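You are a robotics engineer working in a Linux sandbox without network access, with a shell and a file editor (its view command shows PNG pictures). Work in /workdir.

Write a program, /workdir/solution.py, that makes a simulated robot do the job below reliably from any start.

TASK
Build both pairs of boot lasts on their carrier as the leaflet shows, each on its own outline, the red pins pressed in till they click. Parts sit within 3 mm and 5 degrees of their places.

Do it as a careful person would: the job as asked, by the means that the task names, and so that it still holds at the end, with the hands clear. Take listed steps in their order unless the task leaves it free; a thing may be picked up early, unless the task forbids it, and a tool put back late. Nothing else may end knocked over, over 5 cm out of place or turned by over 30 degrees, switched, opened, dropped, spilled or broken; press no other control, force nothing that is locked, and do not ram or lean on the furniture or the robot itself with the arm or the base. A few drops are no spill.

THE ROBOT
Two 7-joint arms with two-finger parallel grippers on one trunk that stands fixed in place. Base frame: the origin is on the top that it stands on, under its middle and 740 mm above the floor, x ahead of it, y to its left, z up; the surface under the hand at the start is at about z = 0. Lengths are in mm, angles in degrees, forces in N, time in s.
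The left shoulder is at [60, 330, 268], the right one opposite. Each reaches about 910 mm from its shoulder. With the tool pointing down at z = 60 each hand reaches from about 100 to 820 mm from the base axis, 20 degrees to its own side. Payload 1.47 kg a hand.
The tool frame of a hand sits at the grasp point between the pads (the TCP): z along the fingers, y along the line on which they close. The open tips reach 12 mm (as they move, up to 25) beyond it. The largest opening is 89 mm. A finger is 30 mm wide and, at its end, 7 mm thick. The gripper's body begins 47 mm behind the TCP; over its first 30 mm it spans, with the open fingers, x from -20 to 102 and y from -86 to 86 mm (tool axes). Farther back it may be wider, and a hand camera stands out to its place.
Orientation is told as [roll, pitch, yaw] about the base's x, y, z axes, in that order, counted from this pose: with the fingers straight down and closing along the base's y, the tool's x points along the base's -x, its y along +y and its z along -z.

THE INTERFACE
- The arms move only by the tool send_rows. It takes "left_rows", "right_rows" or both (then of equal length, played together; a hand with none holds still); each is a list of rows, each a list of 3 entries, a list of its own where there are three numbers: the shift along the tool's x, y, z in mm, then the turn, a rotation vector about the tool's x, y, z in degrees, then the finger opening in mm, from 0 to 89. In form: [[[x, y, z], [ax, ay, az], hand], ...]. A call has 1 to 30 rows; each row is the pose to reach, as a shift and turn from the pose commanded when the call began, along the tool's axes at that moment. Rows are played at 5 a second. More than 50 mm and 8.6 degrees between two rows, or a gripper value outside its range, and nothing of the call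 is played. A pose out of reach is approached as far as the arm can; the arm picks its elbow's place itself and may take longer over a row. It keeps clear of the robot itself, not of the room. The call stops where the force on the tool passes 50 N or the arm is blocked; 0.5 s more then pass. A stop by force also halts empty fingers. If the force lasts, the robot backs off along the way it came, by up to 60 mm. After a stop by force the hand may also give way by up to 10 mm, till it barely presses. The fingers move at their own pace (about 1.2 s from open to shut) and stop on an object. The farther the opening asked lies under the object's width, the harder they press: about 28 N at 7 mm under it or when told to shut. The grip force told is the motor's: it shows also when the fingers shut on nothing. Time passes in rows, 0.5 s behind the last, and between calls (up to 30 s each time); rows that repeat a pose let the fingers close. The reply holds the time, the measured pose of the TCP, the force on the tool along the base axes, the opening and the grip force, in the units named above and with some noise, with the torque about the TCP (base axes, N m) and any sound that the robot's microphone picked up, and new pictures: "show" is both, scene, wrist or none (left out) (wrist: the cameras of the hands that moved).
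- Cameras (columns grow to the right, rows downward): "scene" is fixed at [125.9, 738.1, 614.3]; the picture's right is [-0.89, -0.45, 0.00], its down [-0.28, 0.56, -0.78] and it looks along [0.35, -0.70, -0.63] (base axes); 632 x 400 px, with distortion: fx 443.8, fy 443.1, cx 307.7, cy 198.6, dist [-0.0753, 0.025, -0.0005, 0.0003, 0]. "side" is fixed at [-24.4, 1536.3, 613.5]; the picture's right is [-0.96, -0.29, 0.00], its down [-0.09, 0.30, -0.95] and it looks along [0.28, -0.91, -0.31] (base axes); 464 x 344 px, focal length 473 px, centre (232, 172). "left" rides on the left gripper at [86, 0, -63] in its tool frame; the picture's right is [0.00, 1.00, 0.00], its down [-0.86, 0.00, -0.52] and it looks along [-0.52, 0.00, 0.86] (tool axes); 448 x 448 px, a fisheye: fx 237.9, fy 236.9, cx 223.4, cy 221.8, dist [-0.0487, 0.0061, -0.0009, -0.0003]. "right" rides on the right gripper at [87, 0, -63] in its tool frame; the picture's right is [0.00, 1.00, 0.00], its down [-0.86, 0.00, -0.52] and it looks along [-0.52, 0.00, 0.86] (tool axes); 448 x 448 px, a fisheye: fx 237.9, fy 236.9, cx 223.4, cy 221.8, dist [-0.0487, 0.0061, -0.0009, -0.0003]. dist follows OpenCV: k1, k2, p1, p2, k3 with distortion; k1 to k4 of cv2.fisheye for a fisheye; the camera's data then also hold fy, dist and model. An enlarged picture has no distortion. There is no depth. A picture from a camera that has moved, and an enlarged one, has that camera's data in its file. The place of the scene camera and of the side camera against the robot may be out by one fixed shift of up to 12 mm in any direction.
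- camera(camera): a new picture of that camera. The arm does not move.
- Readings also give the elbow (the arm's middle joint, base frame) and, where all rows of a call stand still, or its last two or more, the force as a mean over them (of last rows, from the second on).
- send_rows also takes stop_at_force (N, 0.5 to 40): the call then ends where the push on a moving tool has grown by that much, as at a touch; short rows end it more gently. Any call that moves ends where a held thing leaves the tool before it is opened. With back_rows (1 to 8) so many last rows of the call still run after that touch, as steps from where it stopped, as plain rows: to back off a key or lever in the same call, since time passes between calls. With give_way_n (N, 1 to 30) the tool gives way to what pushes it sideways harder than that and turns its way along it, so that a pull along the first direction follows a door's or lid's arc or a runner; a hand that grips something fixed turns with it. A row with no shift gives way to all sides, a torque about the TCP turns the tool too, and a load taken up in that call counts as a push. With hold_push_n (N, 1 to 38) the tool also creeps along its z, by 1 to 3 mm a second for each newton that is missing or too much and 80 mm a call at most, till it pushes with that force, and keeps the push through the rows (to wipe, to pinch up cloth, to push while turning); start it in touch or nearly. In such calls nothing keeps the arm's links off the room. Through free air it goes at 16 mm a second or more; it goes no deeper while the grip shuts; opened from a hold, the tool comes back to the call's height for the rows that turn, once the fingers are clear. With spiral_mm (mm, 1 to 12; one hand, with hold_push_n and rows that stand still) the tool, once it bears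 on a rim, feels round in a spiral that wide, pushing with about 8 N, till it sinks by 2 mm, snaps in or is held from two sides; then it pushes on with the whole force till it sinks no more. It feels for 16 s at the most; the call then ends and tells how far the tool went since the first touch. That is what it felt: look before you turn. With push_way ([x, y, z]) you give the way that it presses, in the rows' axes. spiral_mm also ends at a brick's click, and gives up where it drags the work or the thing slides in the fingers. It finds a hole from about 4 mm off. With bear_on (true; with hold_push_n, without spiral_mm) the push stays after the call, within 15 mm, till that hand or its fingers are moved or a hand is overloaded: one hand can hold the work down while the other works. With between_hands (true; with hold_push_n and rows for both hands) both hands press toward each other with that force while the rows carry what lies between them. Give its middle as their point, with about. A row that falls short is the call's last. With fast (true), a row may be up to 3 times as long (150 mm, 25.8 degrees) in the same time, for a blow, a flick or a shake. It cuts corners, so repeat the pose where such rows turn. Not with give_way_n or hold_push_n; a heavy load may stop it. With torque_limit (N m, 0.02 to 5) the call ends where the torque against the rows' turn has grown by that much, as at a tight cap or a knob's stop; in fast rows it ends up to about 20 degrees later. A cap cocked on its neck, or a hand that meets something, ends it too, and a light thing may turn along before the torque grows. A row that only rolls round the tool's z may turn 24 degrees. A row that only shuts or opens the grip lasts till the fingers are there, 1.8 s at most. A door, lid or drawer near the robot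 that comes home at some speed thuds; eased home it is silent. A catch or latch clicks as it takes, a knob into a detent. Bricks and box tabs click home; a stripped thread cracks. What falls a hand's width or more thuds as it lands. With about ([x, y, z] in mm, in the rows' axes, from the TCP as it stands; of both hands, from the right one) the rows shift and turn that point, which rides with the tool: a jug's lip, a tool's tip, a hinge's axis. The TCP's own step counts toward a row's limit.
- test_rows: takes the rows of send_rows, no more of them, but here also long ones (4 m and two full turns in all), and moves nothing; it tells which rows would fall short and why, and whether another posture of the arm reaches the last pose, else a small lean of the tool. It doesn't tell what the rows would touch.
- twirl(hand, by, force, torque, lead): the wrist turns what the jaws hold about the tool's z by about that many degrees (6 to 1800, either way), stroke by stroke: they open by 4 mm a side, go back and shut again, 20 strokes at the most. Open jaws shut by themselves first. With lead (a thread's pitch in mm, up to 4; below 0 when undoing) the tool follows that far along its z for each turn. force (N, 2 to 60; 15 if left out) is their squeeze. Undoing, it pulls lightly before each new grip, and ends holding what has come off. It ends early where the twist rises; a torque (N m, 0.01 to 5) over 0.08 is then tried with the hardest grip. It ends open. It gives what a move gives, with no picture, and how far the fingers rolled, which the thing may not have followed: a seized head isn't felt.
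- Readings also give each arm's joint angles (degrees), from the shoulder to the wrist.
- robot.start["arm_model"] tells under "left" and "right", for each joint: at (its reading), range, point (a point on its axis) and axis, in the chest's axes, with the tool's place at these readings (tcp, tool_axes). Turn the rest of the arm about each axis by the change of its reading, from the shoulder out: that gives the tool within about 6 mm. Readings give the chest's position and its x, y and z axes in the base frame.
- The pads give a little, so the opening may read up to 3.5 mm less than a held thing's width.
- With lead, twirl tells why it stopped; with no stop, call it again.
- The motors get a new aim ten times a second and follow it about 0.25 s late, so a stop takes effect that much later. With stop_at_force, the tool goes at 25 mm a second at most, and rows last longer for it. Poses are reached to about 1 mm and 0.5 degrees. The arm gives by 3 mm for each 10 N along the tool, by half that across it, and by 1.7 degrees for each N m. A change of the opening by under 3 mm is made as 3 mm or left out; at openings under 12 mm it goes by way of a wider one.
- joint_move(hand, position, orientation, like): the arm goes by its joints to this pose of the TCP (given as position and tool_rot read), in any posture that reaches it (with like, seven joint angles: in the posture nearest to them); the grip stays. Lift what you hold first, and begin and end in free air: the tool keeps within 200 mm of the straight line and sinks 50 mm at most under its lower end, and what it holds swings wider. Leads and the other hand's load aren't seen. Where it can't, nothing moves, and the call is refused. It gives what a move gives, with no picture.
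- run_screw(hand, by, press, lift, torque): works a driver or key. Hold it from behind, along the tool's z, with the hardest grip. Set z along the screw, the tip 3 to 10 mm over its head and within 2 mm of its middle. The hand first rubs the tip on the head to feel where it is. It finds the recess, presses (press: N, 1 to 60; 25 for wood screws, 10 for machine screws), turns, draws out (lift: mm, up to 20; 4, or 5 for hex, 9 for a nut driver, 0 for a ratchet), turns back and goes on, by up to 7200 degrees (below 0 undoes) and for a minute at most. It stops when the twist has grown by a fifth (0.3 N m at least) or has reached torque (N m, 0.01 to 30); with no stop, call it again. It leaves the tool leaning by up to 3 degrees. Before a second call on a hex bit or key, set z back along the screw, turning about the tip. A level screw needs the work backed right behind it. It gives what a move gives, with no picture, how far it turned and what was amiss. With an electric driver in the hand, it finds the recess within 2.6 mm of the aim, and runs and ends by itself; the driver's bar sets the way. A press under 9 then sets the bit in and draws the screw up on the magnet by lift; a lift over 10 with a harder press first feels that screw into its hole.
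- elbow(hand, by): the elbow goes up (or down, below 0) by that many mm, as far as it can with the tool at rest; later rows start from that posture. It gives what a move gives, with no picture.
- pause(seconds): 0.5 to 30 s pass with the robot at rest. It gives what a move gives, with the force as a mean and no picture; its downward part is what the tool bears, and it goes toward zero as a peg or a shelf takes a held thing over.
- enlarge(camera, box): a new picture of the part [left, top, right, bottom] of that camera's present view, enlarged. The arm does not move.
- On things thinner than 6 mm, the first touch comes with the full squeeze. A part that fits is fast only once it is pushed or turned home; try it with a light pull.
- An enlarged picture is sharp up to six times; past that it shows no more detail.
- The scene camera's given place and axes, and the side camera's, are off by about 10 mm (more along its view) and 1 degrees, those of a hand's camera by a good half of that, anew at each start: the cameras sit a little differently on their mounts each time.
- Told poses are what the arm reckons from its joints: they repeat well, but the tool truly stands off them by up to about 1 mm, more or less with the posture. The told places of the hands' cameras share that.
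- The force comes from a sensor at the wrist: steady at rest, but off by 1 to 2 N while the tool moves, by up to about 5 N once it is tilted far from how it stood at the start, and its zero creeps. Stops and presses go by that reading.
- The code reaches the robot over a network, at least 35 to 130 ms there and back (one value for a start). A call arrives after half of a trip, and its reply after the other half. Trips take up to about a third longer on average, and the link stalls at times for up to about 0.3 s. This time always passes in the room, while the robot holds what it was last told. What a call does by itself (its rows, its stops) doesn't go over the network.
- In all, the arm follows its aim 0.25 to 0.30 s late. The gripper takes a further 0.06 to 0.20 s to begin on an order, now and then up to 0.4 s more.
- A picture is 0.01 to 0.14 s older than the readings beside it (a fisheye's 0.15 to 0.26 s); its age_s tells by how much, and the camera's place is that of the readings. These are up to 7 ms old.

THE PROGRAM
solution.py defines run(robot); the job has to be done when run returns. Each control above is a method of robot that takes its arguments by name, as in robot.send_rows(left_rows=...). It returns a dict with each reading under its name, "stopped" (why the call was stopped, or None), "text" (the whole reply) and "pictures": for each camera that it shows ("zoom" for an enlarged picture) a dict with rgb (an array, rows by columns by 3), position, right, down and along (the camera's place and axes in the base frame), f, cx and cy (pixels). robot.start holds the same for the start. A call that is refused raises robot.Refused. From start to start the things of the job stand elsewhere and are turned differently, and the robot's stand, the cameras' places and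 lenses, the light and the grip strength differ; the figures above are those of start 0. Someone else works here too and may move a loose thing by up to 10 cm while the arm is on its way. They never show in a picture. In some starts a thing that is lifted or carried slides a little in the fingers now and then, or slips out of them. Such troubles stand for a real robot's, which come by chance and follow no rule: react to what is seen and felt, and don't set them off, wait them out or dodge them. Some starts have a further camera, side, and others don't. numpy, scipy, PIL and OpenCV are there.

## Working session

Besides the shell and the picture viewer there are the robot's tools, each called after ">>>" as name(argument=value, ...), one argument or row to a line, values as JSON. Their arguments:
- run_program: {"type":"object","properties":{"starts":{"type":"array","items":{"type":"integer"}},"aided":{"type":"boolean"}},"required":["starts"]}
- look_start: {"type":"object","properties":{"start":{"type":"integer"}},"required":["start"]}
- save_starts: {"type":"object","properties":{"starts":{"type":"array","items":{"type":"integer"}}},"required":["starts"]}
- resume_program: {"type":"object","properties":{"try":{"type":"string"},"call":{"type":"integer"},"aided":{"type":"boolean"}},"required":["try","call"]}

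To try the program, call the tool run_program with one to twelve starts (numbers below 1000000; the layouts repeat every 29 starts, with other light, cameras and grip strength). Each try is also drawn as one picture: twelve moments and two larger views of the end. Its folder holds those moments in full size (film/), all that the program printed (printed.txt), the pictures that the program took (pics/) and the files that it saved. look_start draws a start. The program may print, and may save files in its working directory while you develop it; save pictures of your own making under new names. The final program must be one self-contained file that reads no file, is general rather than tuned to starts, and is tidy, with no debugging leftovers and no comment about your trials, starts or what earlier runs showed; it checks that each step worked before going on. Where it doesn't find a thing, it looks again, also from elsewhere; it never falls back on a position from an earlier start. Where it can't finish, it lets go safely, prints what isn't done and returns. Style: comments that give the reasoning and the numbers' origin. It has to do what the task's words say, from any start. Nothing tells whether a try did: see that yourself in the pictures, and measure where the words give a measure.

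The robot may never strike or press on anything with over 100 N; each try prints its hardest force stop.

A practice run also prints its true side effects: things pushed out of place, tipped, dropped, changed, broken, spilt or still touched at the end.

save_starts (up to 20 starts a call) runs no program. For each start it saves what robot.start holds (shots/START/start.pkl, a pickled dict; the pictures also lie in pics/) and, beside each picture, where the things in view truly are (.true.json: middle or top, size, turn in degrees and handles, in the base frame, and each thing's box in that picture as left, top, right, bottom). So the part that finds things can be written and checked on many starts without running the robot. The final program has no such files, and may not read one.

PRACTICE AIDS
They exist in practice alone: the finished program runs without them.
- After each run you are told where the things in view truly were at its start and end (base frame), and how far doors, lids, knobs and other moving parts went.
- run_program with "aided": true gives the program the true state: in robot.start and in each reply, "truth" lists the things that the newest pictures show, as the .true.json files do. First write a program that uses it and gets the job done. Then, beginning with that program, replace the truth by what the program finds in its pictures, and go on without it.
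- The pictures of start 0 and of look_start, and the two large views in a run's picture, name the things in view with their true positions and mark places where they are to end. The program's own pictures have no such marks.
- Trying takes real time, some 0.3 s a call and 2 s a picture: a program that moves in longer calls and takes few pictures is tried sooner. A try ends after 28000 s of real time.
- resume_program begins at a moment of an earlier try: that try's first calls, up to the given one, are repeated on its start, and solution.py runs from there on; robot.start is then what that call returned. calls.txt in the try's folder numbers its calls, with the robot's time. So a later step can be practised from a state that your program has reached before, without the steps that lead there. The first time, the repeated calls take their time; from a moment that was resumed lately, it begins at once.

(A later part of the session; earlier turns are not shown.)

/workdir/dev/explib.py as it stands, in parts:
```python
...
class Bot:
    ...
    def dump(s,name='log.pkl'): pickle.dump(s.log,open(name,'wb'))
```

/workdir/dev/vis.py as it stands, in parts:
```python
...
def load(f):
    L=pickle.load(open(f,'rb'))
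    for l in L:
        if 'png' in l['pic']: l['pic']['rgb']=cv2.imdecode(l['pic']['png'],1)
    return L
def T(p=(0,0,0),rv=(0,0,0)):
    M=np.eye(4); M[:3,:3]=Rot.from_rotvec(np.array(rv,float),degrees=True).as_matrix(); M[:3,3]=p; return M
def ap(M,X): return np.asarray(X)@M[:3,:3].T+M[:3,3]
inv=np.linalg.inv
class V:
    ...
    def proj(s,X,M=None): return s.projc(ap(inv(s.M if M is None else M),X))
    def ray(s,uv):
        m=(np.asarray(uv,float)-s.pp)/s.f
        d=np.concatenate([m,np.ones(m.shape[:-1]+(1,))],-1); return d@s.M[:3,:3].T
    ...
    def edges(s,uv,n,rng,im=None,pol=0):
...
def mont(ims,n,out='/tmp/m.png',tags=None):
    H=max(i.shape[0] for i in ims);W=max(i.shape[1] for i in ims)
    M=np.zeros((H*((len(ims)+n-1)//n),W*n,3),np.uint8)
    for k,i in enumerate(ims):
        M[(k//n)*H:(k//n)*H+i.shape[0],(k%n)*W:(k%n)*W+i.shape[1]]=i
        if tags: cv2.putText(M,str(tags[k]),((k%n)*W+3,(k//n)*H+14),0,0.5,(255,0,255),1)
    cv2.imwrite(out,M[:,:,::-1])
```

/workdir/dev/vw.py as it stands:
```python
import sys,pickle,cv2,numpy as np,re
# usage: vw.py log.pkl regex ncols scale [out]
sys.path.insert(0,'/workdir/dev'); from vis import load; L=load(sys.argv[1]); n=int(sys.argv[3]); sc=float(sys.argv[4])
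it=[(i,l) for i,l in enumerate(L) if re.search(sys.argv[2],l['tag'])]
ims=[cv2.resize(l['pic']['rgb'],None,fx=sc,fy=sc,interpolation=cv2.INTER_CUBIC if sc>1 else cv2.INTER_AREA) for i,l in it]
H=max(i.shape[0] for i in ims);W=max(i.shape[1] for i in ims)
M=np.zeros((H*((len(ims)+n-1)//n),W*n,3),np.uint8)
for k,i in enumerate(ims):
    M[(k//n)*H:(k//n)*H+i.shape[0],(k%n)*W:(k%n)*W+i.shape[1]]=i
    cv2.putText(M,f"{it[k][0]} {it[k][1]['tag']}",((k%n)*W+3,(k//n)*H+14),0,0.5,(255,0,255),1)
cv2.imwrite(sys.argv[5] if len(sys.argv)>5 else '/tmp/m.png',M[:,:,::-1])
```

View /tmp/m.png

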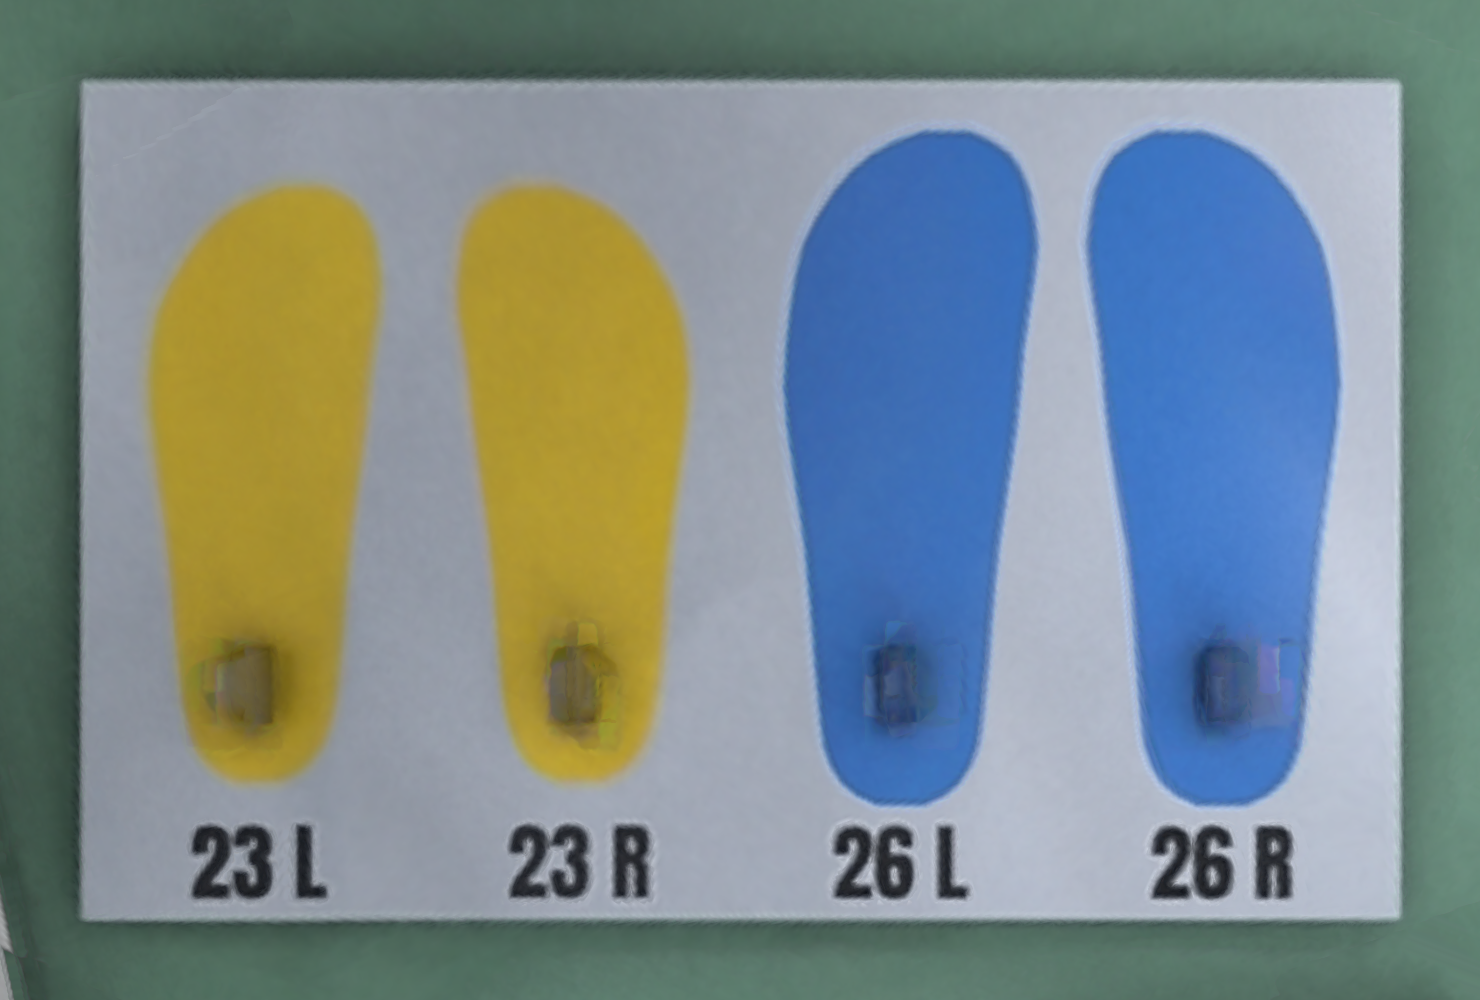

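```bash
cd /workdir/dev; cat > tri.py <<'EOF'
from vis import *
np.set_printoptions(suppress=True,precision=1,linewidth=150)
x,_=pickle.load(open('../data/cal1.pkl','rb')); D=T(x[:3],x[3:6])
Vs=[V(l) for l in load('../data/005_start0.pkl')]
for v in Vs: v.M=v.told@D
def tri(name,F,obs):
    A=np.zeros((3,3));b=np.zeros(3)
    for i,uv in obs.items():
        uv=np.array(uv)%448; d=Vs[i].ray(uv); d/=np.linalg.norm(d); Q=np.eye(3)-np.outer(d,d); A+=Q; b+=Q@Vs[i].M[:3,3]
    X=np.linalg.solve(A,b); print(f'{name:22s}',ap(inv(F),X),'err',np.array([np.linalg.norm(Vs[i].proj(X)-np.array(uv)%448) for i,uv in obs.items()]))
F=T([490,-206,5],[0,0,-15]); print('yh')
tri('ring',F,{0:(252,278),8:(1147,257),16:(234,601),20:(672,709),24:(1120,733),36:(690,1149),12:(1570,318),28:(1572,728)})
tri('slot back +y',F,{16:(341,569),24:(1071,638),20:(725,606)})
tri('slot back -y',F,{16:(341,635),24:(1137,638),20:(773,654)})
tri('slot back a',F,{16:(341,569),24:(1137,638),20:(773,654)})
tri('slot front',F,{16:(383,581),24:(1075,595),20:(764,581)})
tri('slot front',F,{16:(383,624),24:(1120,595),20:(794,612)})
tri('slot bot',F,{24:(1147,477),20:(755,523)})
tri('slot bot',F,{24:(1179,477),20:(779,550)})
F=T([367,-288,5],[0,0,-15]); print('yi')
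tri('hole',F,{3:(202,215),11:(1184,196),15:(1634,147),19:(308,598),23:(720,563),27:(1127,550),31:(1535,580),35:(172,1062),39:(616,1080)})
tri('tenon top back1',F,{3:(317,69),7:(696,147),11:(979,157),19:(97,659),39:(834,1055)})
tri('tenon top back1',F,{3:(317,69),7:(624,147),11:(979,157),19:(97,659),39:(834,1055)})
tri('tenon top back2',F,{3:(362,123),7:(696,147),11:(1016,113),19:(96,595),39:(826,1123)})
tri('tenon top root1',F,{7:(650,183),11:(1024,179),19:(136,649),39:(793,1065)})
tri('tenon top root2',F,{7:(693,183),11:(1047,152),19:(136,606),39:(789,1112)})
tri('tenon bot back2',F,{7:(713,12),11:(1083,38)})
tri('back bot 2',F,{7:(801,44),11:(1158,14),15:(1499,17),19:(205,491)})
tri('back bot 1',F,{7:(604,44),3:(225,34),35:(313,922)})
tri('ledge corner2',F,{11:(1203,108),15:(1574,97),19:(259,507),23:(615,539),27:(1026,589),31:(1490,666),39:(659,1175)})
tri('ledge corner1',F,{3:(170,110),19:(258,690),27:(1218,587),31:(1642,551),35:(243,988),39:(671,982)})
tri('front bot2',F,{11:(1336,135),15:(1714,4),19:(400,471),31:(1376,563),39:(517,1184)})
tri('front bot1',F,{19:(401,685),23:(858,529),39:(527,956),3:(71,178)})
F=T([268,-157,5],[0,0,-10]); print('yf')
tri('hole',F,{41:(288,203),44:(725,224),47:(1151,240),50:(213,696),53:(638,658),56:(1086,679),59:(185,1079),62:(665,1070),65:(1157,1057)})
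tri('tenon top back1',F,{41:(412,188),53:(528,686),59:(78,1015),62:(655,949),65:(1226,946)})
tri('tenon top back2',F,{41:(406,207),53:(523,648),59:(105,978),62:(700,949),65:(1257,969)})
tri('deck back1',F,{41:(388,163),44:(833,227),53:(560,730),59:(76,1073),62:(600,987),65:(1163,953)})
tri('deck back2',F,{41:(374,231),44:(749,298),53:(547,601),56:(980,637),59:(160,954),62:(747,977),65:(1271,1016)})
tri('deck front1',F,{41:(232,163),44:(734,147),53:(701,731),59:(183,1173),62:(585,1127),65:(1056,1068)})
tri('deck front2',F,{53:(686,575),56:(1122,617),59:(283,1057),62:(740,1117),65:(1181,1141)})
EOF
python3 tri.py; python3 vw.py ../data/005_start0.pkl '^(bf|pin|bi|bh)_(-105_88|-285_35|-15_|-150)' 4 0.8
```

```text
yh
ring                   [-3.7 -0.  74.1] err [4.2 2.1 2.6 3.6 1.4 2.4 0.8 1. ]
slot back +y           [17.4  6.8 73. ] err [0.3 0.6 0.4]
slot back -y           [17.6 -6.1 73.3] err [0.4 0.5 0.5]
slot back a            [17.6 -2.4 78.6] err [40.1 27.6 13.8]
slot front             [25.9  4.7 72.4] err [0.8 0.8 1. ]
slot front             [26.  -3.6 72.3] err [1.2 1.2 1.6]
slot bot               [26.   4.9 -0.6] err [0.2 0.2]
slot bot               [26.4 -3.8  1.6] err [1.4 1.3]
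yi
hole                   [ 9.3 -0.8 17.8] err [3.9 2.1 2.6 1.5 3.9 1.6 1.8 1.2 1. ]
tenon top back1        [-24.2  -4.7  39.9] err [16.4 56.6 13.9 12.8 14.5]
tenon top back1        [-24.5  -7.1  40.2] err [3.9 0.1 1.7 3.1 0.7]
tenon top back2        [-24.6   4.8  40.2] err [4.5 0.9 2.1 2.2 0.2]
tenon top root1        [-17.1  -4.9  40.8] err [2.7 2.4 3.1 3.1]
tenon top root2        [-17.3   3.   41. ] err [1.3 2.4 1.6 1. ]
tenon bot back2        [-24.1   2.7   0.9] err [2.5 2.4]
back bot 2             [-16.5  18.    0.2] err [0.5 1.6 0.4 2.1]
back bot 1             [-15.8 -20.4   0. ] err [1.2 1.6 0.7]
ledge corner2          [-0.2 17.6 18.4] err [2.2 1.9 1.1 2.9 2.2 2.3 2. ]
ledge corner1          [  0.1 -19.3  18. ] err [3.  5.8 1.2 1.1 0.2 1.3]
front bot2             [25.6 22.6  0.3] err [0.2 0.7 0.7 1.3 0.7]
front bot1             [ 25.9 -23.7   1.9] err [2.4 4.3 2.6 3.8]
yf
hole                   [-17.5   0.5  29.8] err [2.8 1.5 2.1 1.7 1.7 1.3 1.  1.3 1.3]
tenon top back1        [-51.6  -5.4  29.4] err [1.8 2.1 2.5 2.  0.6]
tenon top back2        [-51.4   6.3  29.3] err [1.6 2.8 0.1 1.5 1. ]
deck back1             [-42.7 -18.8  29.4] err [1.  1.  2.2 0.8 2.7 3.8]
deck back2             [-43.3  19.6  29.4] err [2.  0.5 1.7 2.8 4.3 2.2 1.2]
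deck front1            [ -0.2 -22.4  29.5] err [2.1 0.6 2.3 2.9 0.8 1.1]
deck front2            [-0.7 23.8 31.2] err [1.6 3.7 2.2 0.3 3.8]
```

View /tmp/m.png

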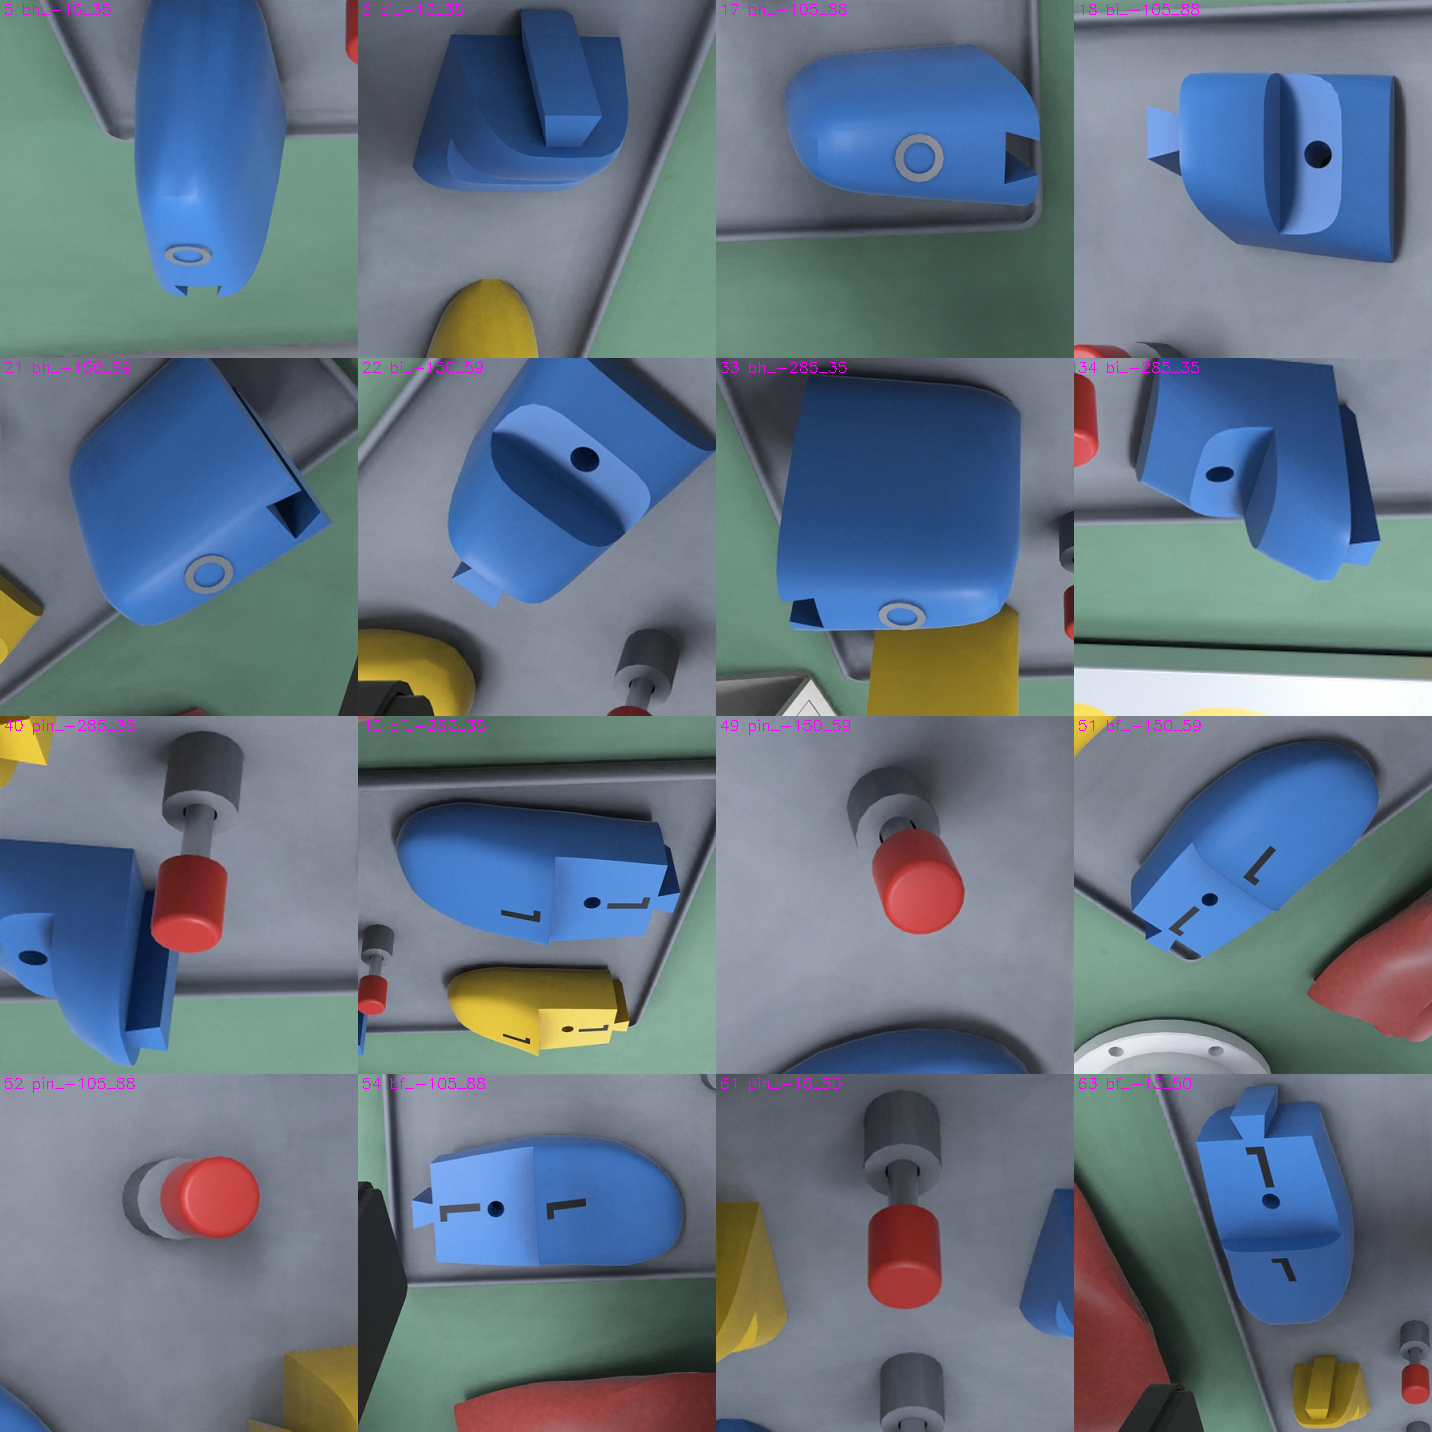

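```bash
cd /workdir/dev; cat > model.py <<'EOF'
import numpy as np
from scipy.interpolate import PchipInterpolator as Pc
U=np.array([0,.015,.04,.08,.14,.22,.30,.36,.39,.43,.48,.56,.65,.72,.80,.87,.93,.97,1.0])
P0=dict(
 w=np.array([8,12,15.5,18.5,20,21,21.5,22,22.5,23.2,24.2,26.5,29,29.5,28.5,26,21.5,15.5,6.]),
 t=np.array([50,58,66,71,73,73.5,73.5,73.5,71,66,59,48,41,37,33,29,25,21,15.]),
 b=np.array([10,6,3,1,0,0,0,0,0,0,0,0,0,0,.5,1.5,3,5,8.]),
 c=np.array([0,0,0,0,0,0,0,0,0,0,0,0,0,1.,2.5,4,6,7.5,9.]),
 prof=np.array([3.2,3.5,0.,-.2,0.]),
 size=np.array([54,94,.915,60,108.]),
 slot=np.array([8.5,6.5,4.2]), ten=np.array([8.,6.,3.8,70.5,34.]),
 deck=np.array([30,43.,26,3.3]), ins=np.array([48,16.5,42.5,3.3]), ring=np.array([-30,74.,6,4]))
def line(a,b,n): 
    return np.array(a,float)+(np.array(b,float)-a)*np.linspace(0,1,n+1)[:,None]
def circ(x,z,r,n=20):
    a=np.linspace(0,2*np.pi,n+1); r=r/np.cos(np.pi/n); return np.c_[x+r*np.cos(a),r*np.sin(a),z+0*a]
class Shape:
    def __init__(s,P,kind,col,side=0):
        s.P=P; s.kind=kind; s.side=side
        s.back,s.front,s.k=(P['size'][0],P['size'][1],P['size'][2]) if col=='y' else (P['size'][3],P['size'][4],1)
        s.X=U*(s.back+s.front)-s.back
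        D,DF,HX,HR=P['deck']; LZ,LX,IF,IR=P['ins']; sd,sb,sm=P['slot']; td,tb,tm,tt,tl=P['ten']
        L=[]
        def both(c): L.append(c); L.append(c*[1,-1,1]+np.c_[0*c[:,0],2*s.sec(c[:,0])[3],0*c[:,0]])
        def arc(x,z0,z1,n,ymin=0):
            w,b,t,c=s.sec(x); z1=min(z1,s.top(x,ymin)); z0=max(z0,b)
            a=np.linspace(*np.arcsin(np.clip((np.array([z0,z1])-b)/(t-b)*2-1,-1,1)),200); z=b+(t-b)*(1+np.sin(a))/2
            y=s.half(x+0*z,z); d=np.r_[0,np.cumsum(np.hypot(np.diff(y),np.diff(z)))]; q=np.linspace(0,d[-1],n+1)
            return np.c_[x+0*q,c+np.interp(q,d,y),np.interp(q,d,z)]
        def level(x0,x1,z,n):
            x=x0+(x1-x0)*np.sin(np.linspace(0,np.pi/2,200)); y=s.half(x,z+0*x); d=np.r_[0,np.cumsum(np.hypot(np.diff(y),np.diff(x)))]; q=np.linspace(0,d[-1],n+1)
            x=np.interp(q,d,x); return np.c_[x,s.sec(x)[3]+np.interp(q,d,y),z+0*q]
        def tenon(z0,z1):
            both(line([0,tm,z1],[-td,tb,z1],5)); L.append(line([-td,-tb,z1],[-td,tb,z1],7)); both(line([-td,tb,z0],[-td,tb,z1],12)); both(line([0,tm,z0],[0,tm,z1],12))
        if kind=='h':
            x0,x1=-s.back,0
            both(arc(0,0,99,45,sm)); za,zb=s.top(0,sm),s.top(-sd,sb)
            both(line([0,sm,0],[0,sm,za],25)); both(line([0,sm,za],[-sd,sb,zb],5))
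            y=np.linspace(-sb,sb,9); L.append(np.c_[-sd+0*y,y,[s.top(-sd,abs(k)) for k in y]])
            L.append(circ(*P['ring'][:3])); L.append(circ(*P['ring'][[0,1,3]]))
        elif kind=='f':
            x0,x1=0,s.front
            both(arc(0,0,D,20)); both(level(0,DF,D,20)); both(arc(DF,D,99,14)); both(line([0,tm,D],[0,s.half(0,D),D],8)); tenon(5,D); L.append(circ(HX,D,HR))
        else:
            x0,x1=0,IF
            both(arc(0,D,99,25)); both(level(0,IF,D,20)); both(arc(IF,D,99,14)); both(arc(LX,LZ,99,14)); tenon(tl,tt); L.append(circ(HX,LZ,IR))
            xe=np.interp(-LZ,-P['t'][8:],s.X[8:]); both(level(LX,xe,LZ,16))
            both(line([IF,0,D],[IF,s.half(IF,D),D],10)); both(line([LX,0,LZ],[LX,s.half(LX,LZ),LZ],8)); both(line([0,tm,D],[0,s.half(0,D),D],8))
        s.lp=np.vstack([(c[1:]+c[:-1])/2 for c in L]); s.lt=np.vstack([np.diff(c,axis=0) for c in L]); s.lt/=np.linalg.norm(s.lt,axis=1)[:,None]+1e-9
        s.x0,s.x1=x0,x1
        x=np.linspace(x0+.01,x1-.01,{'h':40,'f':70,'i':25}[kind])[:,None]; a=np.linspace(-np.pi/2,1.5*np.pi,81)[None]
        w,b,t,c=s.sec(x); e=np.sin(a); e=e/(abs(e)**3+abs(np.cos(a))**3)**(1/3); z=b+(t-b)*(1+e)/2
        s.g=np.dstack([x+0*z,c+np.sign(np.cos(a))*w*s.S(e),z])
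        n=np.cross(np.gradient(s.g,axis=1),np.gradient(s.g,axis=0)); s.n=n/np.linalg.norm(n,axis=2)[...,None]
    def sec(s,x): P=s.P; return np.interp(x,s.X,P['w'])*s.k,np.interp(x,s.X,P['b']),np.interp(x,s.X,P['t']),np.interp(x,s.X,P['c'])*s.side
    def S(s,e):
        n1,n2,a,b,c=s.P['prof']; n=np.where(e>0,n1,n2); e=np.clip(e,-1,1)
        return (1-abs(e)**n)**(1/n)*(1+a*e+b*np.maximum(e,0)**2+c*np.minimum(e,0)**2)
    def half(s,x,z): w,b,t,c=s.sec(x); return w*s.S((z-b)/(t-b)*2-1)
    def top(s,x,y):
        w,b,t,c=s.sec(x); e=np.cos(np.linspace(0,1.2,200)); return b+(t-b)*(1+np.interp(y,w*s.S(e),e))/2
    def kept(s,X,m=0):
        x,y,z=np.moveaxis(X,-1,0); P=s.P; D,DF,_,_=P['deck']; LZ,LX,IF,_=P['ins']; sd,sb,sm=P['slot']
        k=(x>s.x0+m)&(x<s.x1-m)
        if s.kind=='h': return k&((x<-sd-m)|(abs(y)>sm-x*(sb-sm)/sd+m))
        if s.kind=='f': return k&((x>DF+m)|(z<D-m))
        return k&(z>D+m)&((x<LX-m)|(z<LZ-m))
    def solid(s,X,m=.15):
        x,y,z=np.moveaxis(X,-1,0); w,b,t,c=s.sec(x); r=s.kept(X,m)&(abs(y-c)<w*s.S((z-b-2*m)/(t-b-4*m)*2-1)-2*m)
        if s.kind!='h':
            td,tb,tm,tt,tl=s.P['ten']; z0,z1=(1,s.P['deck'][0]) if s.kind=='f' else (31,tt)
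            r|=(x<=2*m)&(x>-td+m)&(abs(y)<tm-x*(tb-tm)/td-m)&(z>z0)&(z<z1-m)
        return r
    def visible(s,p,cam):
        d=cam-p; d/=np.linalg.norm(d,axis=1)[:,None]; t=np.r_[np.arange(.5,12,.6),np.arange(12,90,2.)]
        return ~s.solid(p[:,None]+d[:,None]*t[None,:,None]).any(1)
    def pick(s,cam):
        f=((cam-s.g)*s.n).sum(2); I=np.arange(f.size).reshape(f.shape); F=f.ravel()
        a=np.r_[I[:-1].ravel(),I[:,:-1].ravel()]; b=np.r_[I[1:].ravel(),I[:,1:].ravel()]; k=F[a]*F[b]<0; a,b=a[k],b[k]; w=F[a]/(F[a]-F[b])
        G=s.g.reshape(-1,3);N=s.n.reshape(-1,3); p=G[a]+(G[b]-G[a])*w[:,None]; n=N[a]+(N[b]-N[a])*w[:,None]
        k=s.kept(p,.3)&s.visible(p+.3*n,cam); t=np.cross(n,cam-p); t/=np.linalg.norm(t,axis=1)[:,None]
        j=np.flatnonzero(s.visible(s.lp,cam)); key=(j,a[k],b[k],w[k])
        return key,np.vstack([s.lt[j],t[k]])
    def pts(s,key):
        j,a,b,w=key; G=s.g.reshape(-1,3); return np.vstack([s.lp[j],G[a]+(G[b]-G[a])*w[:,None]])
EOF
cat > fit1.py <<'EOF'
from vis import *
from model import *
import copy,sys
np.set_printoptions(suppress=True,precision=2,linewidth=170)
x,_=pickle.load(open('../data/cal1.pkl','rb')); D=T(x[:3],x[3:6])
Vs=[V(l) for l in load('../data/005_start0.pkl') if not l['tag'].startswith('pin')]
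for v in Vs: v.M=v.told@D; v.o=v.tag[:2]; v.sh=np.zeros(2)
pose=dict(yh=T([490,-206,5],[0,0,-15])@T([26,.4,0]),bh=T([463,-308,5],[0,0,-16])@T([30,0,0]),yi=T([367,-288,5],[0,0,-14.5])@T([-16.5,-.8,-30]),bi=T([391,-185,5],[0,0,-16])@T([-17,0,-30]),yf=T([268,-157,5],[0,0,-10])@T([-43.3,.4,-.4]),bf=T([252,-264,26],[0,0,-12])@T(rv=[0,3,0])@T([-50,0,-21.5]))
P=copy.deepcopy(P0)
mk=lambda P,o:Shape(P,o[1],o[0],-1 if o[1]=='f' else 0)
free=[(k,i) for k in P for i in range(len(P[k])) if not(k=='c' and i<11) and not (k=='deck' and i==0) and not(k=='b' and i==6)]
names=list(pose)
for it,rng in enumerate([14,12,10,8,8,6,6,4,4,3,3,3]):
    S={o:mk(P,o) for o in names}; Sp=[]
    for k,i in free:
        Q=copy.deepcopy(P); Q[k][i]+=1e-3; Sp.append({o:mk(Q,o) for o in names})
    nP=len(free); n=nP+6*len(names)+2*len(Vs); A=np.zeros((n,n)); B=np.zeros(n); rs=[]
    for vi,v in enumerate(Vs):
        M=pose[v.o]; sh=S[v.o]; key,t=sh.pick(ap(inv(M),v.M[:3,3])); p=sh.pts(key)
        uv=v.proj(ap(M,p)); tt=v.proj(ap(M,p+.01*t))-uv; tt/=np.linalg.norm(tt,axis=1)[:,None]; nr=np.c_[tt[:,1],-tt[:,0]]
        o,g=v.edges(uv+v.sh,nr,rng); w=np.clip((g-2)/8,0,1)/(1+(o/(rng/4))**2)
        J=np.zeros((len(p),n))
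        for j in range(nP): J[:,j]=((v.proj(ap(M,Sp[j][v.o].pts(key)))-uv)*nr).sum(1)/1e-3
        for j in range(6):
            e=np.zeros(6); e[j]=1e-3; J[:,nP+6*names.index(v.o)+j]=((v.proj(ap(M@T(e[:3],e[3:]),p))-uv)*nr).sum(1)/1e-3
        c=nP+6*len(names)+2*vi; J[:,c:c+2]=nr
        A+=J.T@(J*w[:,None]); B+=J.T@(o*w); A[c,c]+=3; A[c+1,c+1]+=3; B[c:c+2]-=3*v.sh
        rs.append(o[g>8]); v.dbg=(uv+v.sh,o,g)
    for j,(k,i) in enumerate(free):
        A[j,j]+=(1e6 if it<2 else 8)+.5; B[j]+=.5*(P0[k][i]-P[k][i])
    d=np.linalg.solve(A+1e-3*np.eye(n),B)
    for j,(k,i) in enumerate(free): P[k][i]+=d[j]
    for j,o in enumerate(names): e=d[nP+6*j:nP+6*j+6]; pose[o]=pose[o]@T(e[:3],e[3:])
    for vi,v in enumerate(Vs): c=nP+6*len(names)+2*vi; v.sh=v.sh+d[c:c+2]
    print(rng,np.percentile(abs(np.concatenate(rs)),[50,75,90]))
for k in P: print(k,P[k])
for o in names: print(o,pose[o][:3,3],Rot.from_matrix(pose[o][:3,:3]).as_euler('xyz',degrees=True))
print('shift',np.std([v.sh for v in Vs],0))
pickle.dump((P,pose),open('../data/fit1.pkl','wb'))
ims=[]
for v in Vs:
    if not any(k in v.tag for k in('-105_35','-150','_-60')): continue
    im=v.rgb.copy()
    for u,o,g in zip(*v.dbg): cv2.circle(im,tuple(np.round(u*8).astype(int)),8,(255,0,0) if abs(o)>1 or g<4 else (0,255,0),-1,cv2.LINE_AA,3)
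    ims.append(im)
mont(ims[:4]+ims[8:]+ims[4:6],4)
EOF
time python3 fit1.py
```

```text
14 [3.15 6.21 9.62]
12 [2.07 4.59 7.92]
10 [1.65 3.77 6.53]
8 [0.87 2.07 4.15]
8 [0.76 1.9  3.36]
6 [0.6  1.4  2.48]
6 [0.52 1.2  2.22]
4 [0.48 1.05 1.92]
4 [0.46 1.01 1.87]
3 [0.43 0.94 1.64]
3 [0.42 0.91 1.61]
3 [0.41 0.9  1.6 ]
w [ 5.05  8.72 12.41 15.61 16.98 18.23 19.04 19.93 20.71 21.9  22.97 25.83 28.1  26.7  26.71 24.13 19.64 14.08  4.33]
t [50.   64.43 71.2  72.36 73.63 73.61 73.83 73.38 72.53 64.54 62.97 44.76 39.58 39.14 35.48 29.97 27.03 20.84 13.41]
b [ 8.85  2.15  0.21  0.58  0.08  0.16  0.   -0.09  0.58  1.3   1.12  3.97  5.81  1.83  2.43  3.41  4.63  6.2   6.11]
c [ 0.    0.    0.    0.    0.    0.    0.    0.    0.    0.    0.   -0.07  0.02  1.26  3.56  5.67  8.02  9.73 10.97]
prof [ 4.79  8.5  -0.16 -0.13 -0.1 ]
size [ 53.79  94.12   0.92  60.47 108.38]
slot [8.58 6.55 4.25]
ten [ 8.41  6.06  3.72 69.97 34.  ]
deck [30.   42.61 25.66  3.4 ]
ins [47.92 16.19 42.34  3.43]
ring [-30.02  74.58   5.97   3.91]
yh [ 515.46 -212.79    5.07] [ -0.09  -0.08 -14.51]
bh [ 492.44 -316.08    4.98] [ -0.23  -0.04 -15.57]
yi [ 350.93 -284.85  -24.92] [ -0.13   0.06 -14.52]
bi [ 374.2  -180.76  -25.19] [ -0.02   0.06 -15.56]
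yf [ 225.55 -149.14    4.63] [ 0.16  0.22 -9.28]
bf [ 202.62 -251.92    7.42] [ -0.27   3.35 -11.78]
shift [0.96 0.84]
real	0m13.651s
user	0m20.095s
sys	0m0.367s
```

View /tmp/m.png

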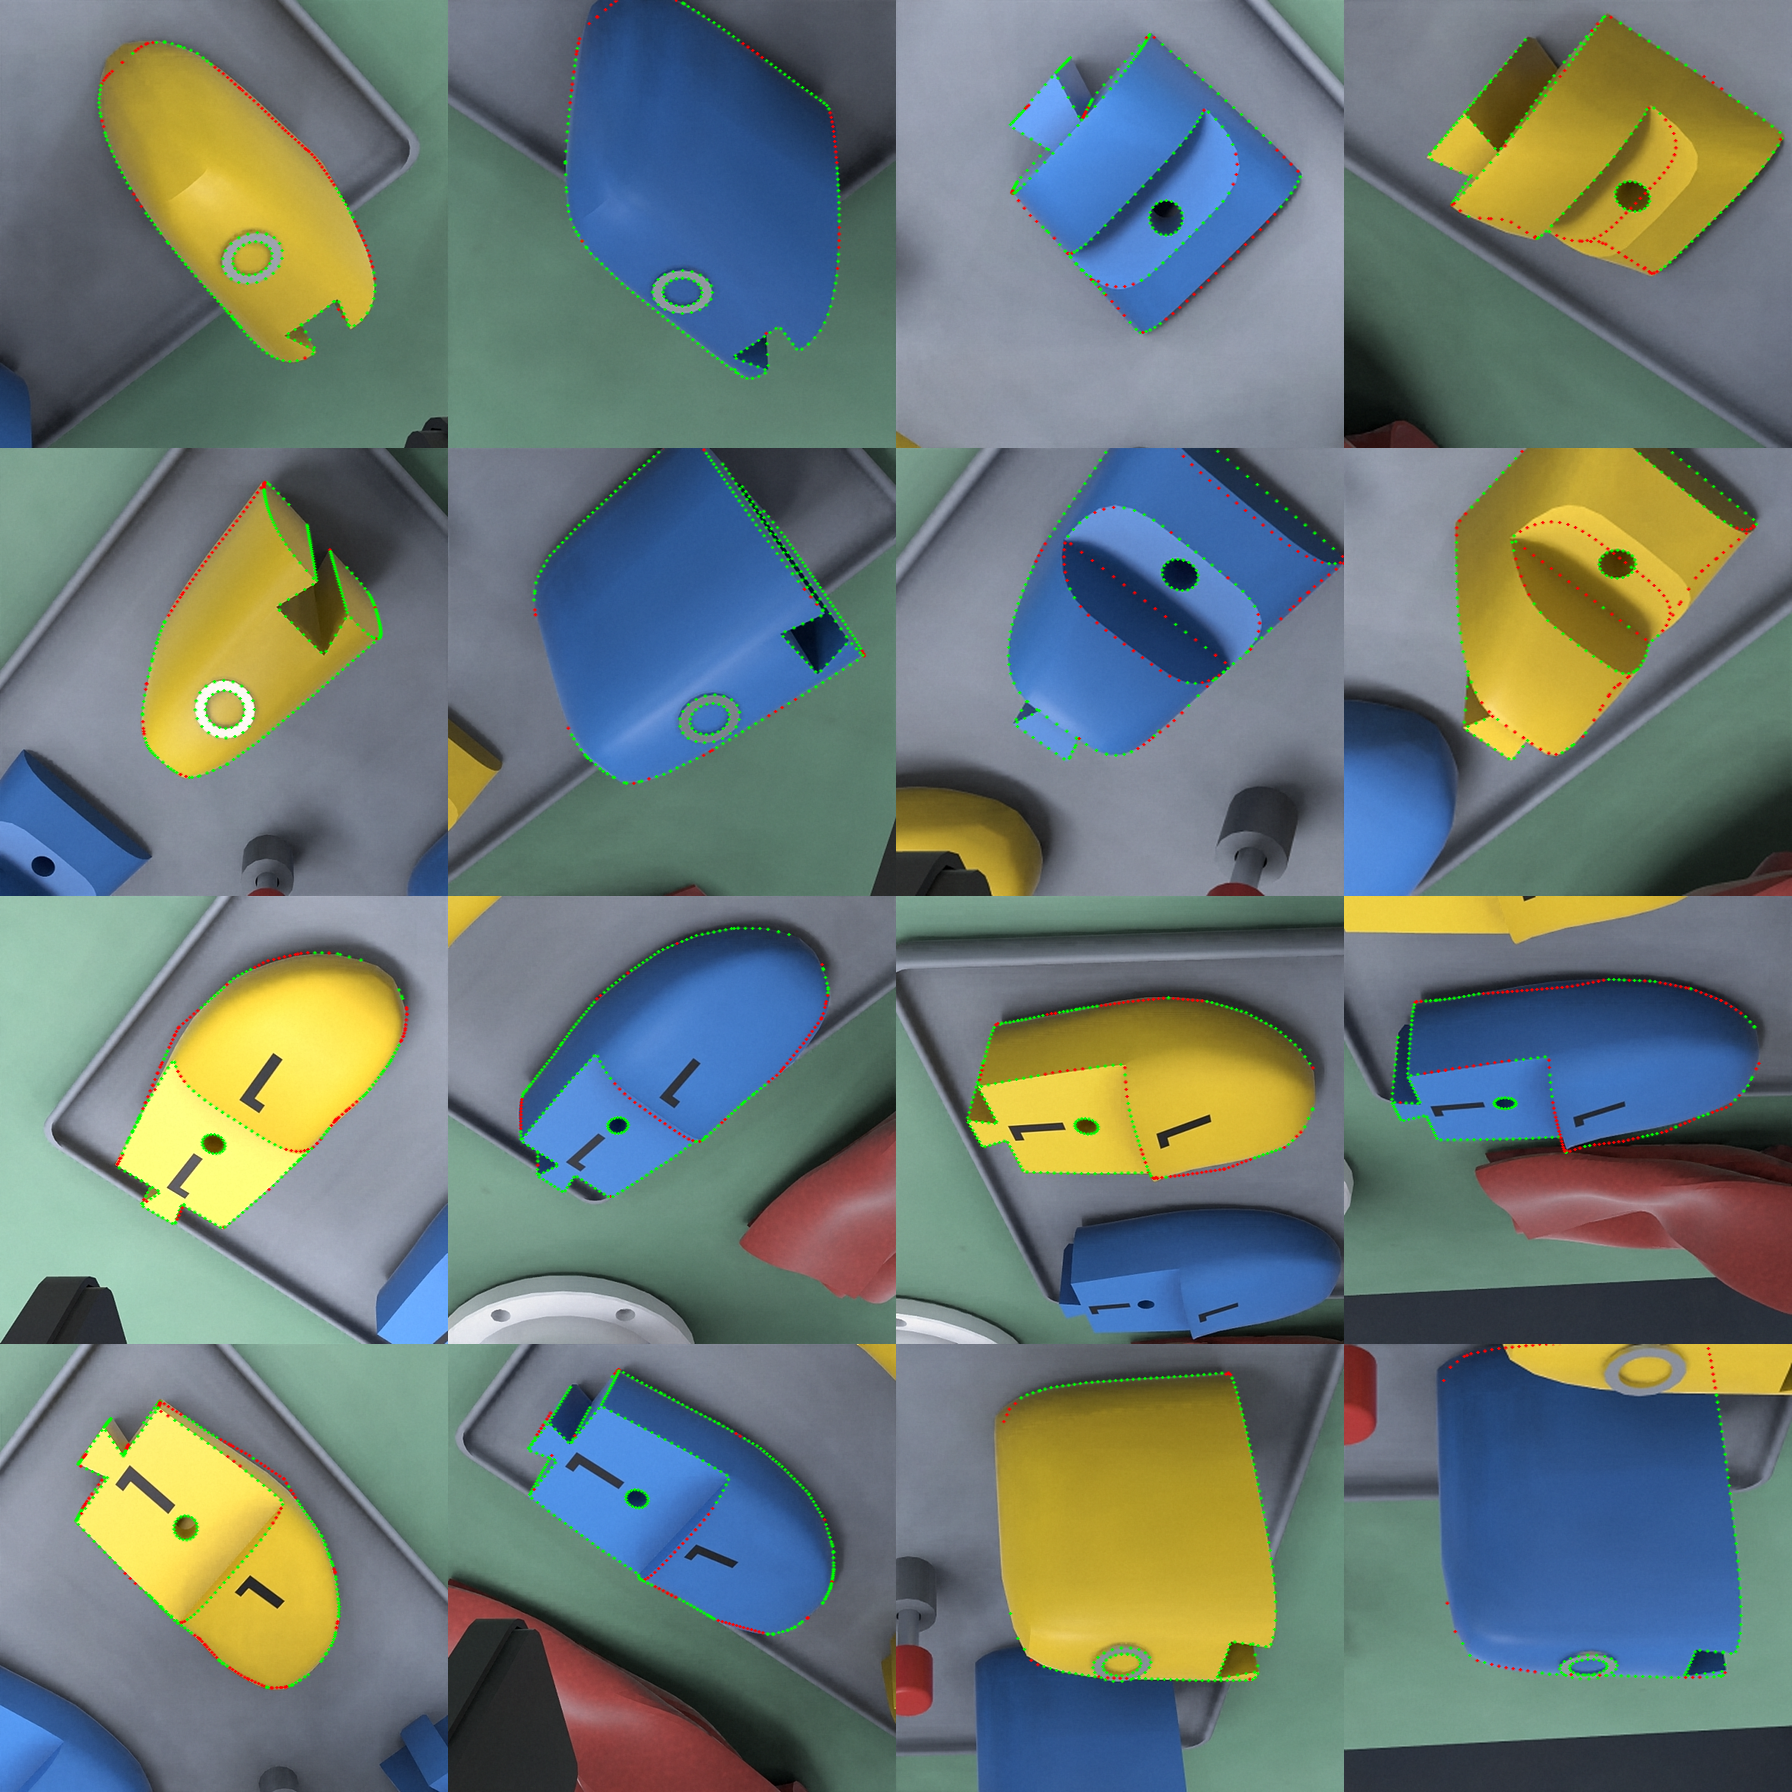

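```bash
cd /workdir/dev; python3 - <<'EOF'
import re
s=open('model.py').read()
a=s.index('U=np.array'); b=s.index('def line')
s=s[:a]+'''def stations(back,front):
    return np.r_[-back*np.array([1,.96,.89,.78,.6,.3]),0,4,10,16.3,24,32,42.5,42.5+(front-42.5)*np.array([.15,.3,.5,.68,.82,.93,1])]
P0=dict(prof=np.array([4.5,6.,-.16,-.13,-.1]),size=np.array([53.8,94.1,60.5,108.4]),
 slot=np.array([8.55,6.55,4.25]), ten=np.array([8.4,6.05,3.75,70.,34.]),
 deck=np.array([30,42.6,25.7,3.4]), ins=np.array([48,16.2,42.3,3.4]), ring=np.array([-30,74.5,6,3.9]))
for c,k in(('y',.92),('b',1)):
    P0['w'+c]=k*np.array([5.5,9,12.4,15.4,17,18.6,20.2,20.8,21.8,22.8,24,25.3,27,28,28,26.7,24,19.6,13.5,5.5])
    P0['t'+c]=np.array([52,63,71,72.6,73.6,73.7,73.4,72,66.5,61,54,48,41,38.5,36.5,33.5,30,26.5,21,15.])
    P0['b'+c]=np.array([6,2.5,.8,.3,0,0,0,0.2,.5,.8,1,1.2,1.5,1.7,2,2.4,3.4,4.6,6,7])
    P0['c'+c]=k*np.array([0]*13+[.5,1.5,3.5,5.7,8,9.7,11])
'''+s[b:]
s=s.replace("""s.back,s.front,s.k=(P['size'][0],P['size'][1],P['size'][2]) if col=='y' else (P['size'][3],P['size'][4],1)
        s.X=U*(s.back+s.front)-s.back""","""s.back,s.front=P['size'][:2] if col=='y' else P['size'][2:]
        s.X=stations(s.back,s.front); s.tab=[P[k+col] for k in 'wbtc']""")
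s=s.replace("np.interp(-LZ,-P['t'][8:],s.X[8:])","np.interp(-LZ,-s.tab[2][7:],s.X[7:])")
s=s.replace("P=s.P; return np.interp(x,s.X,P['w'])*s.k,np.interp(x,s.X,P['b']),np.interp(x,s.X,P['t']),np.interp(x,s.X,P['c'])*s.side","w,b,t,c=[np.interp(x,s.X,k) for k in s.tab]; return w,b,t,c*s.side")
open('model.py','w').write(s)
s=open('fit1.py').read()
s=s.replace("not(k=='c' and i<11)","not(k in('cy','cb') and i<12)").replace("not(k=='b' and i==6)","not(k in('by','bb') and i==5)")
s=s.replace("    d=np.linalg.solve","""    for c in 'yb':
        X=S[c+'h'].X
        for q in 'wbtc':
            k=q+c
            for i in range(3,len(X)-3):
                h0,h1=X[i]-X[i-1],X[i+1]-X[i]; co=np.array([1/h0,-1/h0-1/h1,1/h1])*40; r=np.zeros(n)
                for m in range(3):
                    if (k,i-1+m) in free: r[free.index((k,i-1+m))]=co[m]
                A+=np.outer(r,r); B-=r*(co@(P[k]-P0[k])[i-1:i+2])
    d=np.linalg.solve""").replace("[14,12,10,8,8,6,6,4,4,3,3,3]","[14,12,10,8,8,8,8,6,6,6,6,4,4,4,4,3,3,3]")
open('fit1.py','w').write(s)
EOF
python3 fit1.py | tail -24
cd ..; python3 - <<'EOF'
import pickle,cv2,numpy as np,sys
sys.path.insert(0,'dev'); from vis import mont
R=[]
for s in range(29):
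    d=pickle.load(open(f'shots/{s}/start.pkl','rb'))
    for h in('left','right'):
        im=d['pictures'][h]['rgb']; g=cv2.cvtColor(im,cv2.COLOR_RGB2GRAY).astype(np.float32)[60:330,70:380]
        m=lambda sg:np.percentile(np.hypot(*np.gradient(cv2.GaussianBlur(g,(0,0),sg))),99.5)
        R.append((m(.6)/m(2.5),np.median(abs(g-cv2.blur(g,(5,5)))),g.mean(),s,h,im,d['pictures'][h]['f']))
print(' | '.join(f"{r[3]}{r[4][0]} {r[0]:.1f} {r[1]:.1f} {r[2]:.0f} f{r[6]:.0f}" for r in R))
S=sorted(R,key=lambda r:r[0])[:3]+sorted(R,key=lambda r:-r[1])[:2]+sorted(R,key=lambda r:r[2])[:2]+sorted(R,key=lambda r:-r[2])[:1]
mont([r[5] for r in S],4,'/tmp/m2.png',[f'{r[3]}{r[4]}' for r in S])
EOF
```

```text
3 [0.4  0.83 1.46]
3 [0.39 0.81 1.44]
prof [ 4.42  7.96 -0.19 -0.04 -0.12]
size [ 54.41  93.46  60.39 107.71]
slot [8.51 6.49 4.25]
ten [ 8.42  6.06  3.72 69.89 34.  ]
deck [30.   42.62 25.65  3.4 ]
ins [47.84 16.16 42.36  3.43]
ring [-30.02  74.55   5.97   3.91]
wy [ 4.1   7.26 11.02 14.07 15.86 17.18 18.41 18.98 19.91 21.01 22.24 23.83 25.87 25.98 25.33 23.59 21.03 17.26 12.24  4.82]
ty [50.61 62.78 70.66 72.26 73.38 73.63 73.5  72.48 67.84 62.89 55.45 47.99 39.67 36.79 34.84 32.2  29.04 25.83 20.2  14.71]
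by [ 3.74 -0.37  0.61  0.24  0.05  0.   -0.    0.3   0.9   1.71  2.67  3.66  4.49  4.31  3.84  3.26  3.68  4.53  5.56  5.46]
cy [ 0.    0.    0.    0.    0.    0.    0.    0.    0.    0.    0.    0.   -0.12  0.43  1.65  3.9   6.03  8.15  9.78 11.11]
wb [ 3.31  8.42 12.49 15.5  16.82 18.2  19.79 20.39 21.41 22.61 23.96 25.76 27.7  27.75 27.58 26.98 24.48 20.   14.13  5.63]
tb [51.45 64.19 70.98 72.47 73.35 73.64 73.25 72.34 67.9  63.   55.3  47.64 39.71 37.26 35.93 34.02 31.14 27.91 21.01 14.33]
bb [ 4.36 -0.79  0.47  0.11 -0.03  0.   -0.    0.31  0.9   1.68  2.59  3.6   4.64  4.7   4.37  3.73  3.86  4.36  5.9   6.83]
cb [ 0.    0.    0.    0.    0.    0.    0.    0.    0.    0.    0.    0.    0.27  1.01  2.16  4.34  6.01  7.9   9.65 10.3 ]
yh [ 515.48 -212.73    4.97] [ -0.02  -0.07 -14.53]
bh [ 492.48 -316.05    5.15] [ -0.23  -0.08 -15.55]
yi [ 350.89 -284.88  -24.88] [ -0.17   0.11 -14.51]
bi [ 374.24 -180.63  -25.05] [  0.13   0.07 -15.56]
yf [ 225.57 -149.25    4.71] [-0.06  0.11 -9.39]
bf [ 202.68 -251.94    7.32] [ -0.25   3.33 -11.66]
shift [0.96 0.82]
0l 2.1 2.0 116 f238 | 0r 2.7 1.2 131 f238 | 1l 3.0 1.1 136 f238 | 1r 2.7 1.6 136 f238 | 2l 2.4 0.9 104 f238 | 2r 2.3 1.7 106 f238 | 3l 2.5 1.3 121 f238 | 3r 2.3 1.7 134 f238 | 4l 2.6 2.0 138 f238 | 4r 2.7 1.2 113 f238 | 5l 2.4 1.2 137 f238 | 5r 2.2 1.4 119 f238 | 6l 2.4 2.0 130 f238 | 6r 2.3 1.1 122 f238 | 7l 1.8 1.2 115 f238 | 7r 2.0 1.0 108 f238 | 8l 2.6 1.2 137 f238 | 8r 2.5 1.0 116 f238 | 9l 2.5 1.4 109 f238 | 9r 2.2 1.6 117 f238 | 10l 2.6 2.2 142 f238 | 10r 2.1 1.5 127 f238 | 11l 2.6 1.1 121 f238 | 11r 2.2 1.6 104 f238 | 12l 2.4 1.4 124 f238 | 12r 2.1 1.1 98 f238 | 13l 1.8 0.9 115 f238 | 13r 1.9 1.4 107 f238 | 14l 2.3 2.2 127 f238 | 14r 1.9 1.2 139 f238 | 15l 2.5 2.2 120 f238 | 15r 2.1 1.1 111 f238 | 16l 2.1 2.0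 135 f238 | 16r 2.3 1.0 123 f238 | 17l 2.1 1.2 124 f238 | 17r 2.6 1.6 114 f238 | 18l 2.4 2.2 133 f238 | 18r 2.3 0.9 120 f238 | 19l 2.7 1.0 122 f238 | 19r 2.3 0.8 114 f238 | 20l 2.4 1.0 131 f238 | 20r 2.6 0.9 104 f238 | 21l 2.4 0.9 121 f238 | 21r 2.5 0.8 91 f238 | 22l 2.2 1.0 113 f238 | 22r 1.9 1.4 108 f238 | 23l 2.8 1.8 131 f238 | 23r 2.5 0.9 116 f238 | 24l 2.6 1.9 116 f238 | 24r 2.2 0.9 99 f238 | 25l 2.5 0.9 122 f238 | 25r 2.7 0.9 136 f238 | 26l 2.0 2.2 124 f238 | 26r 2.7 1.1 110 f238 | 27l 2.1 2.1 131 f238 | 27r 2.5 2.1 137 f238 | 28l 2.7 1.6 134 f238 | 28r 1.9 0.8 120 f238
```

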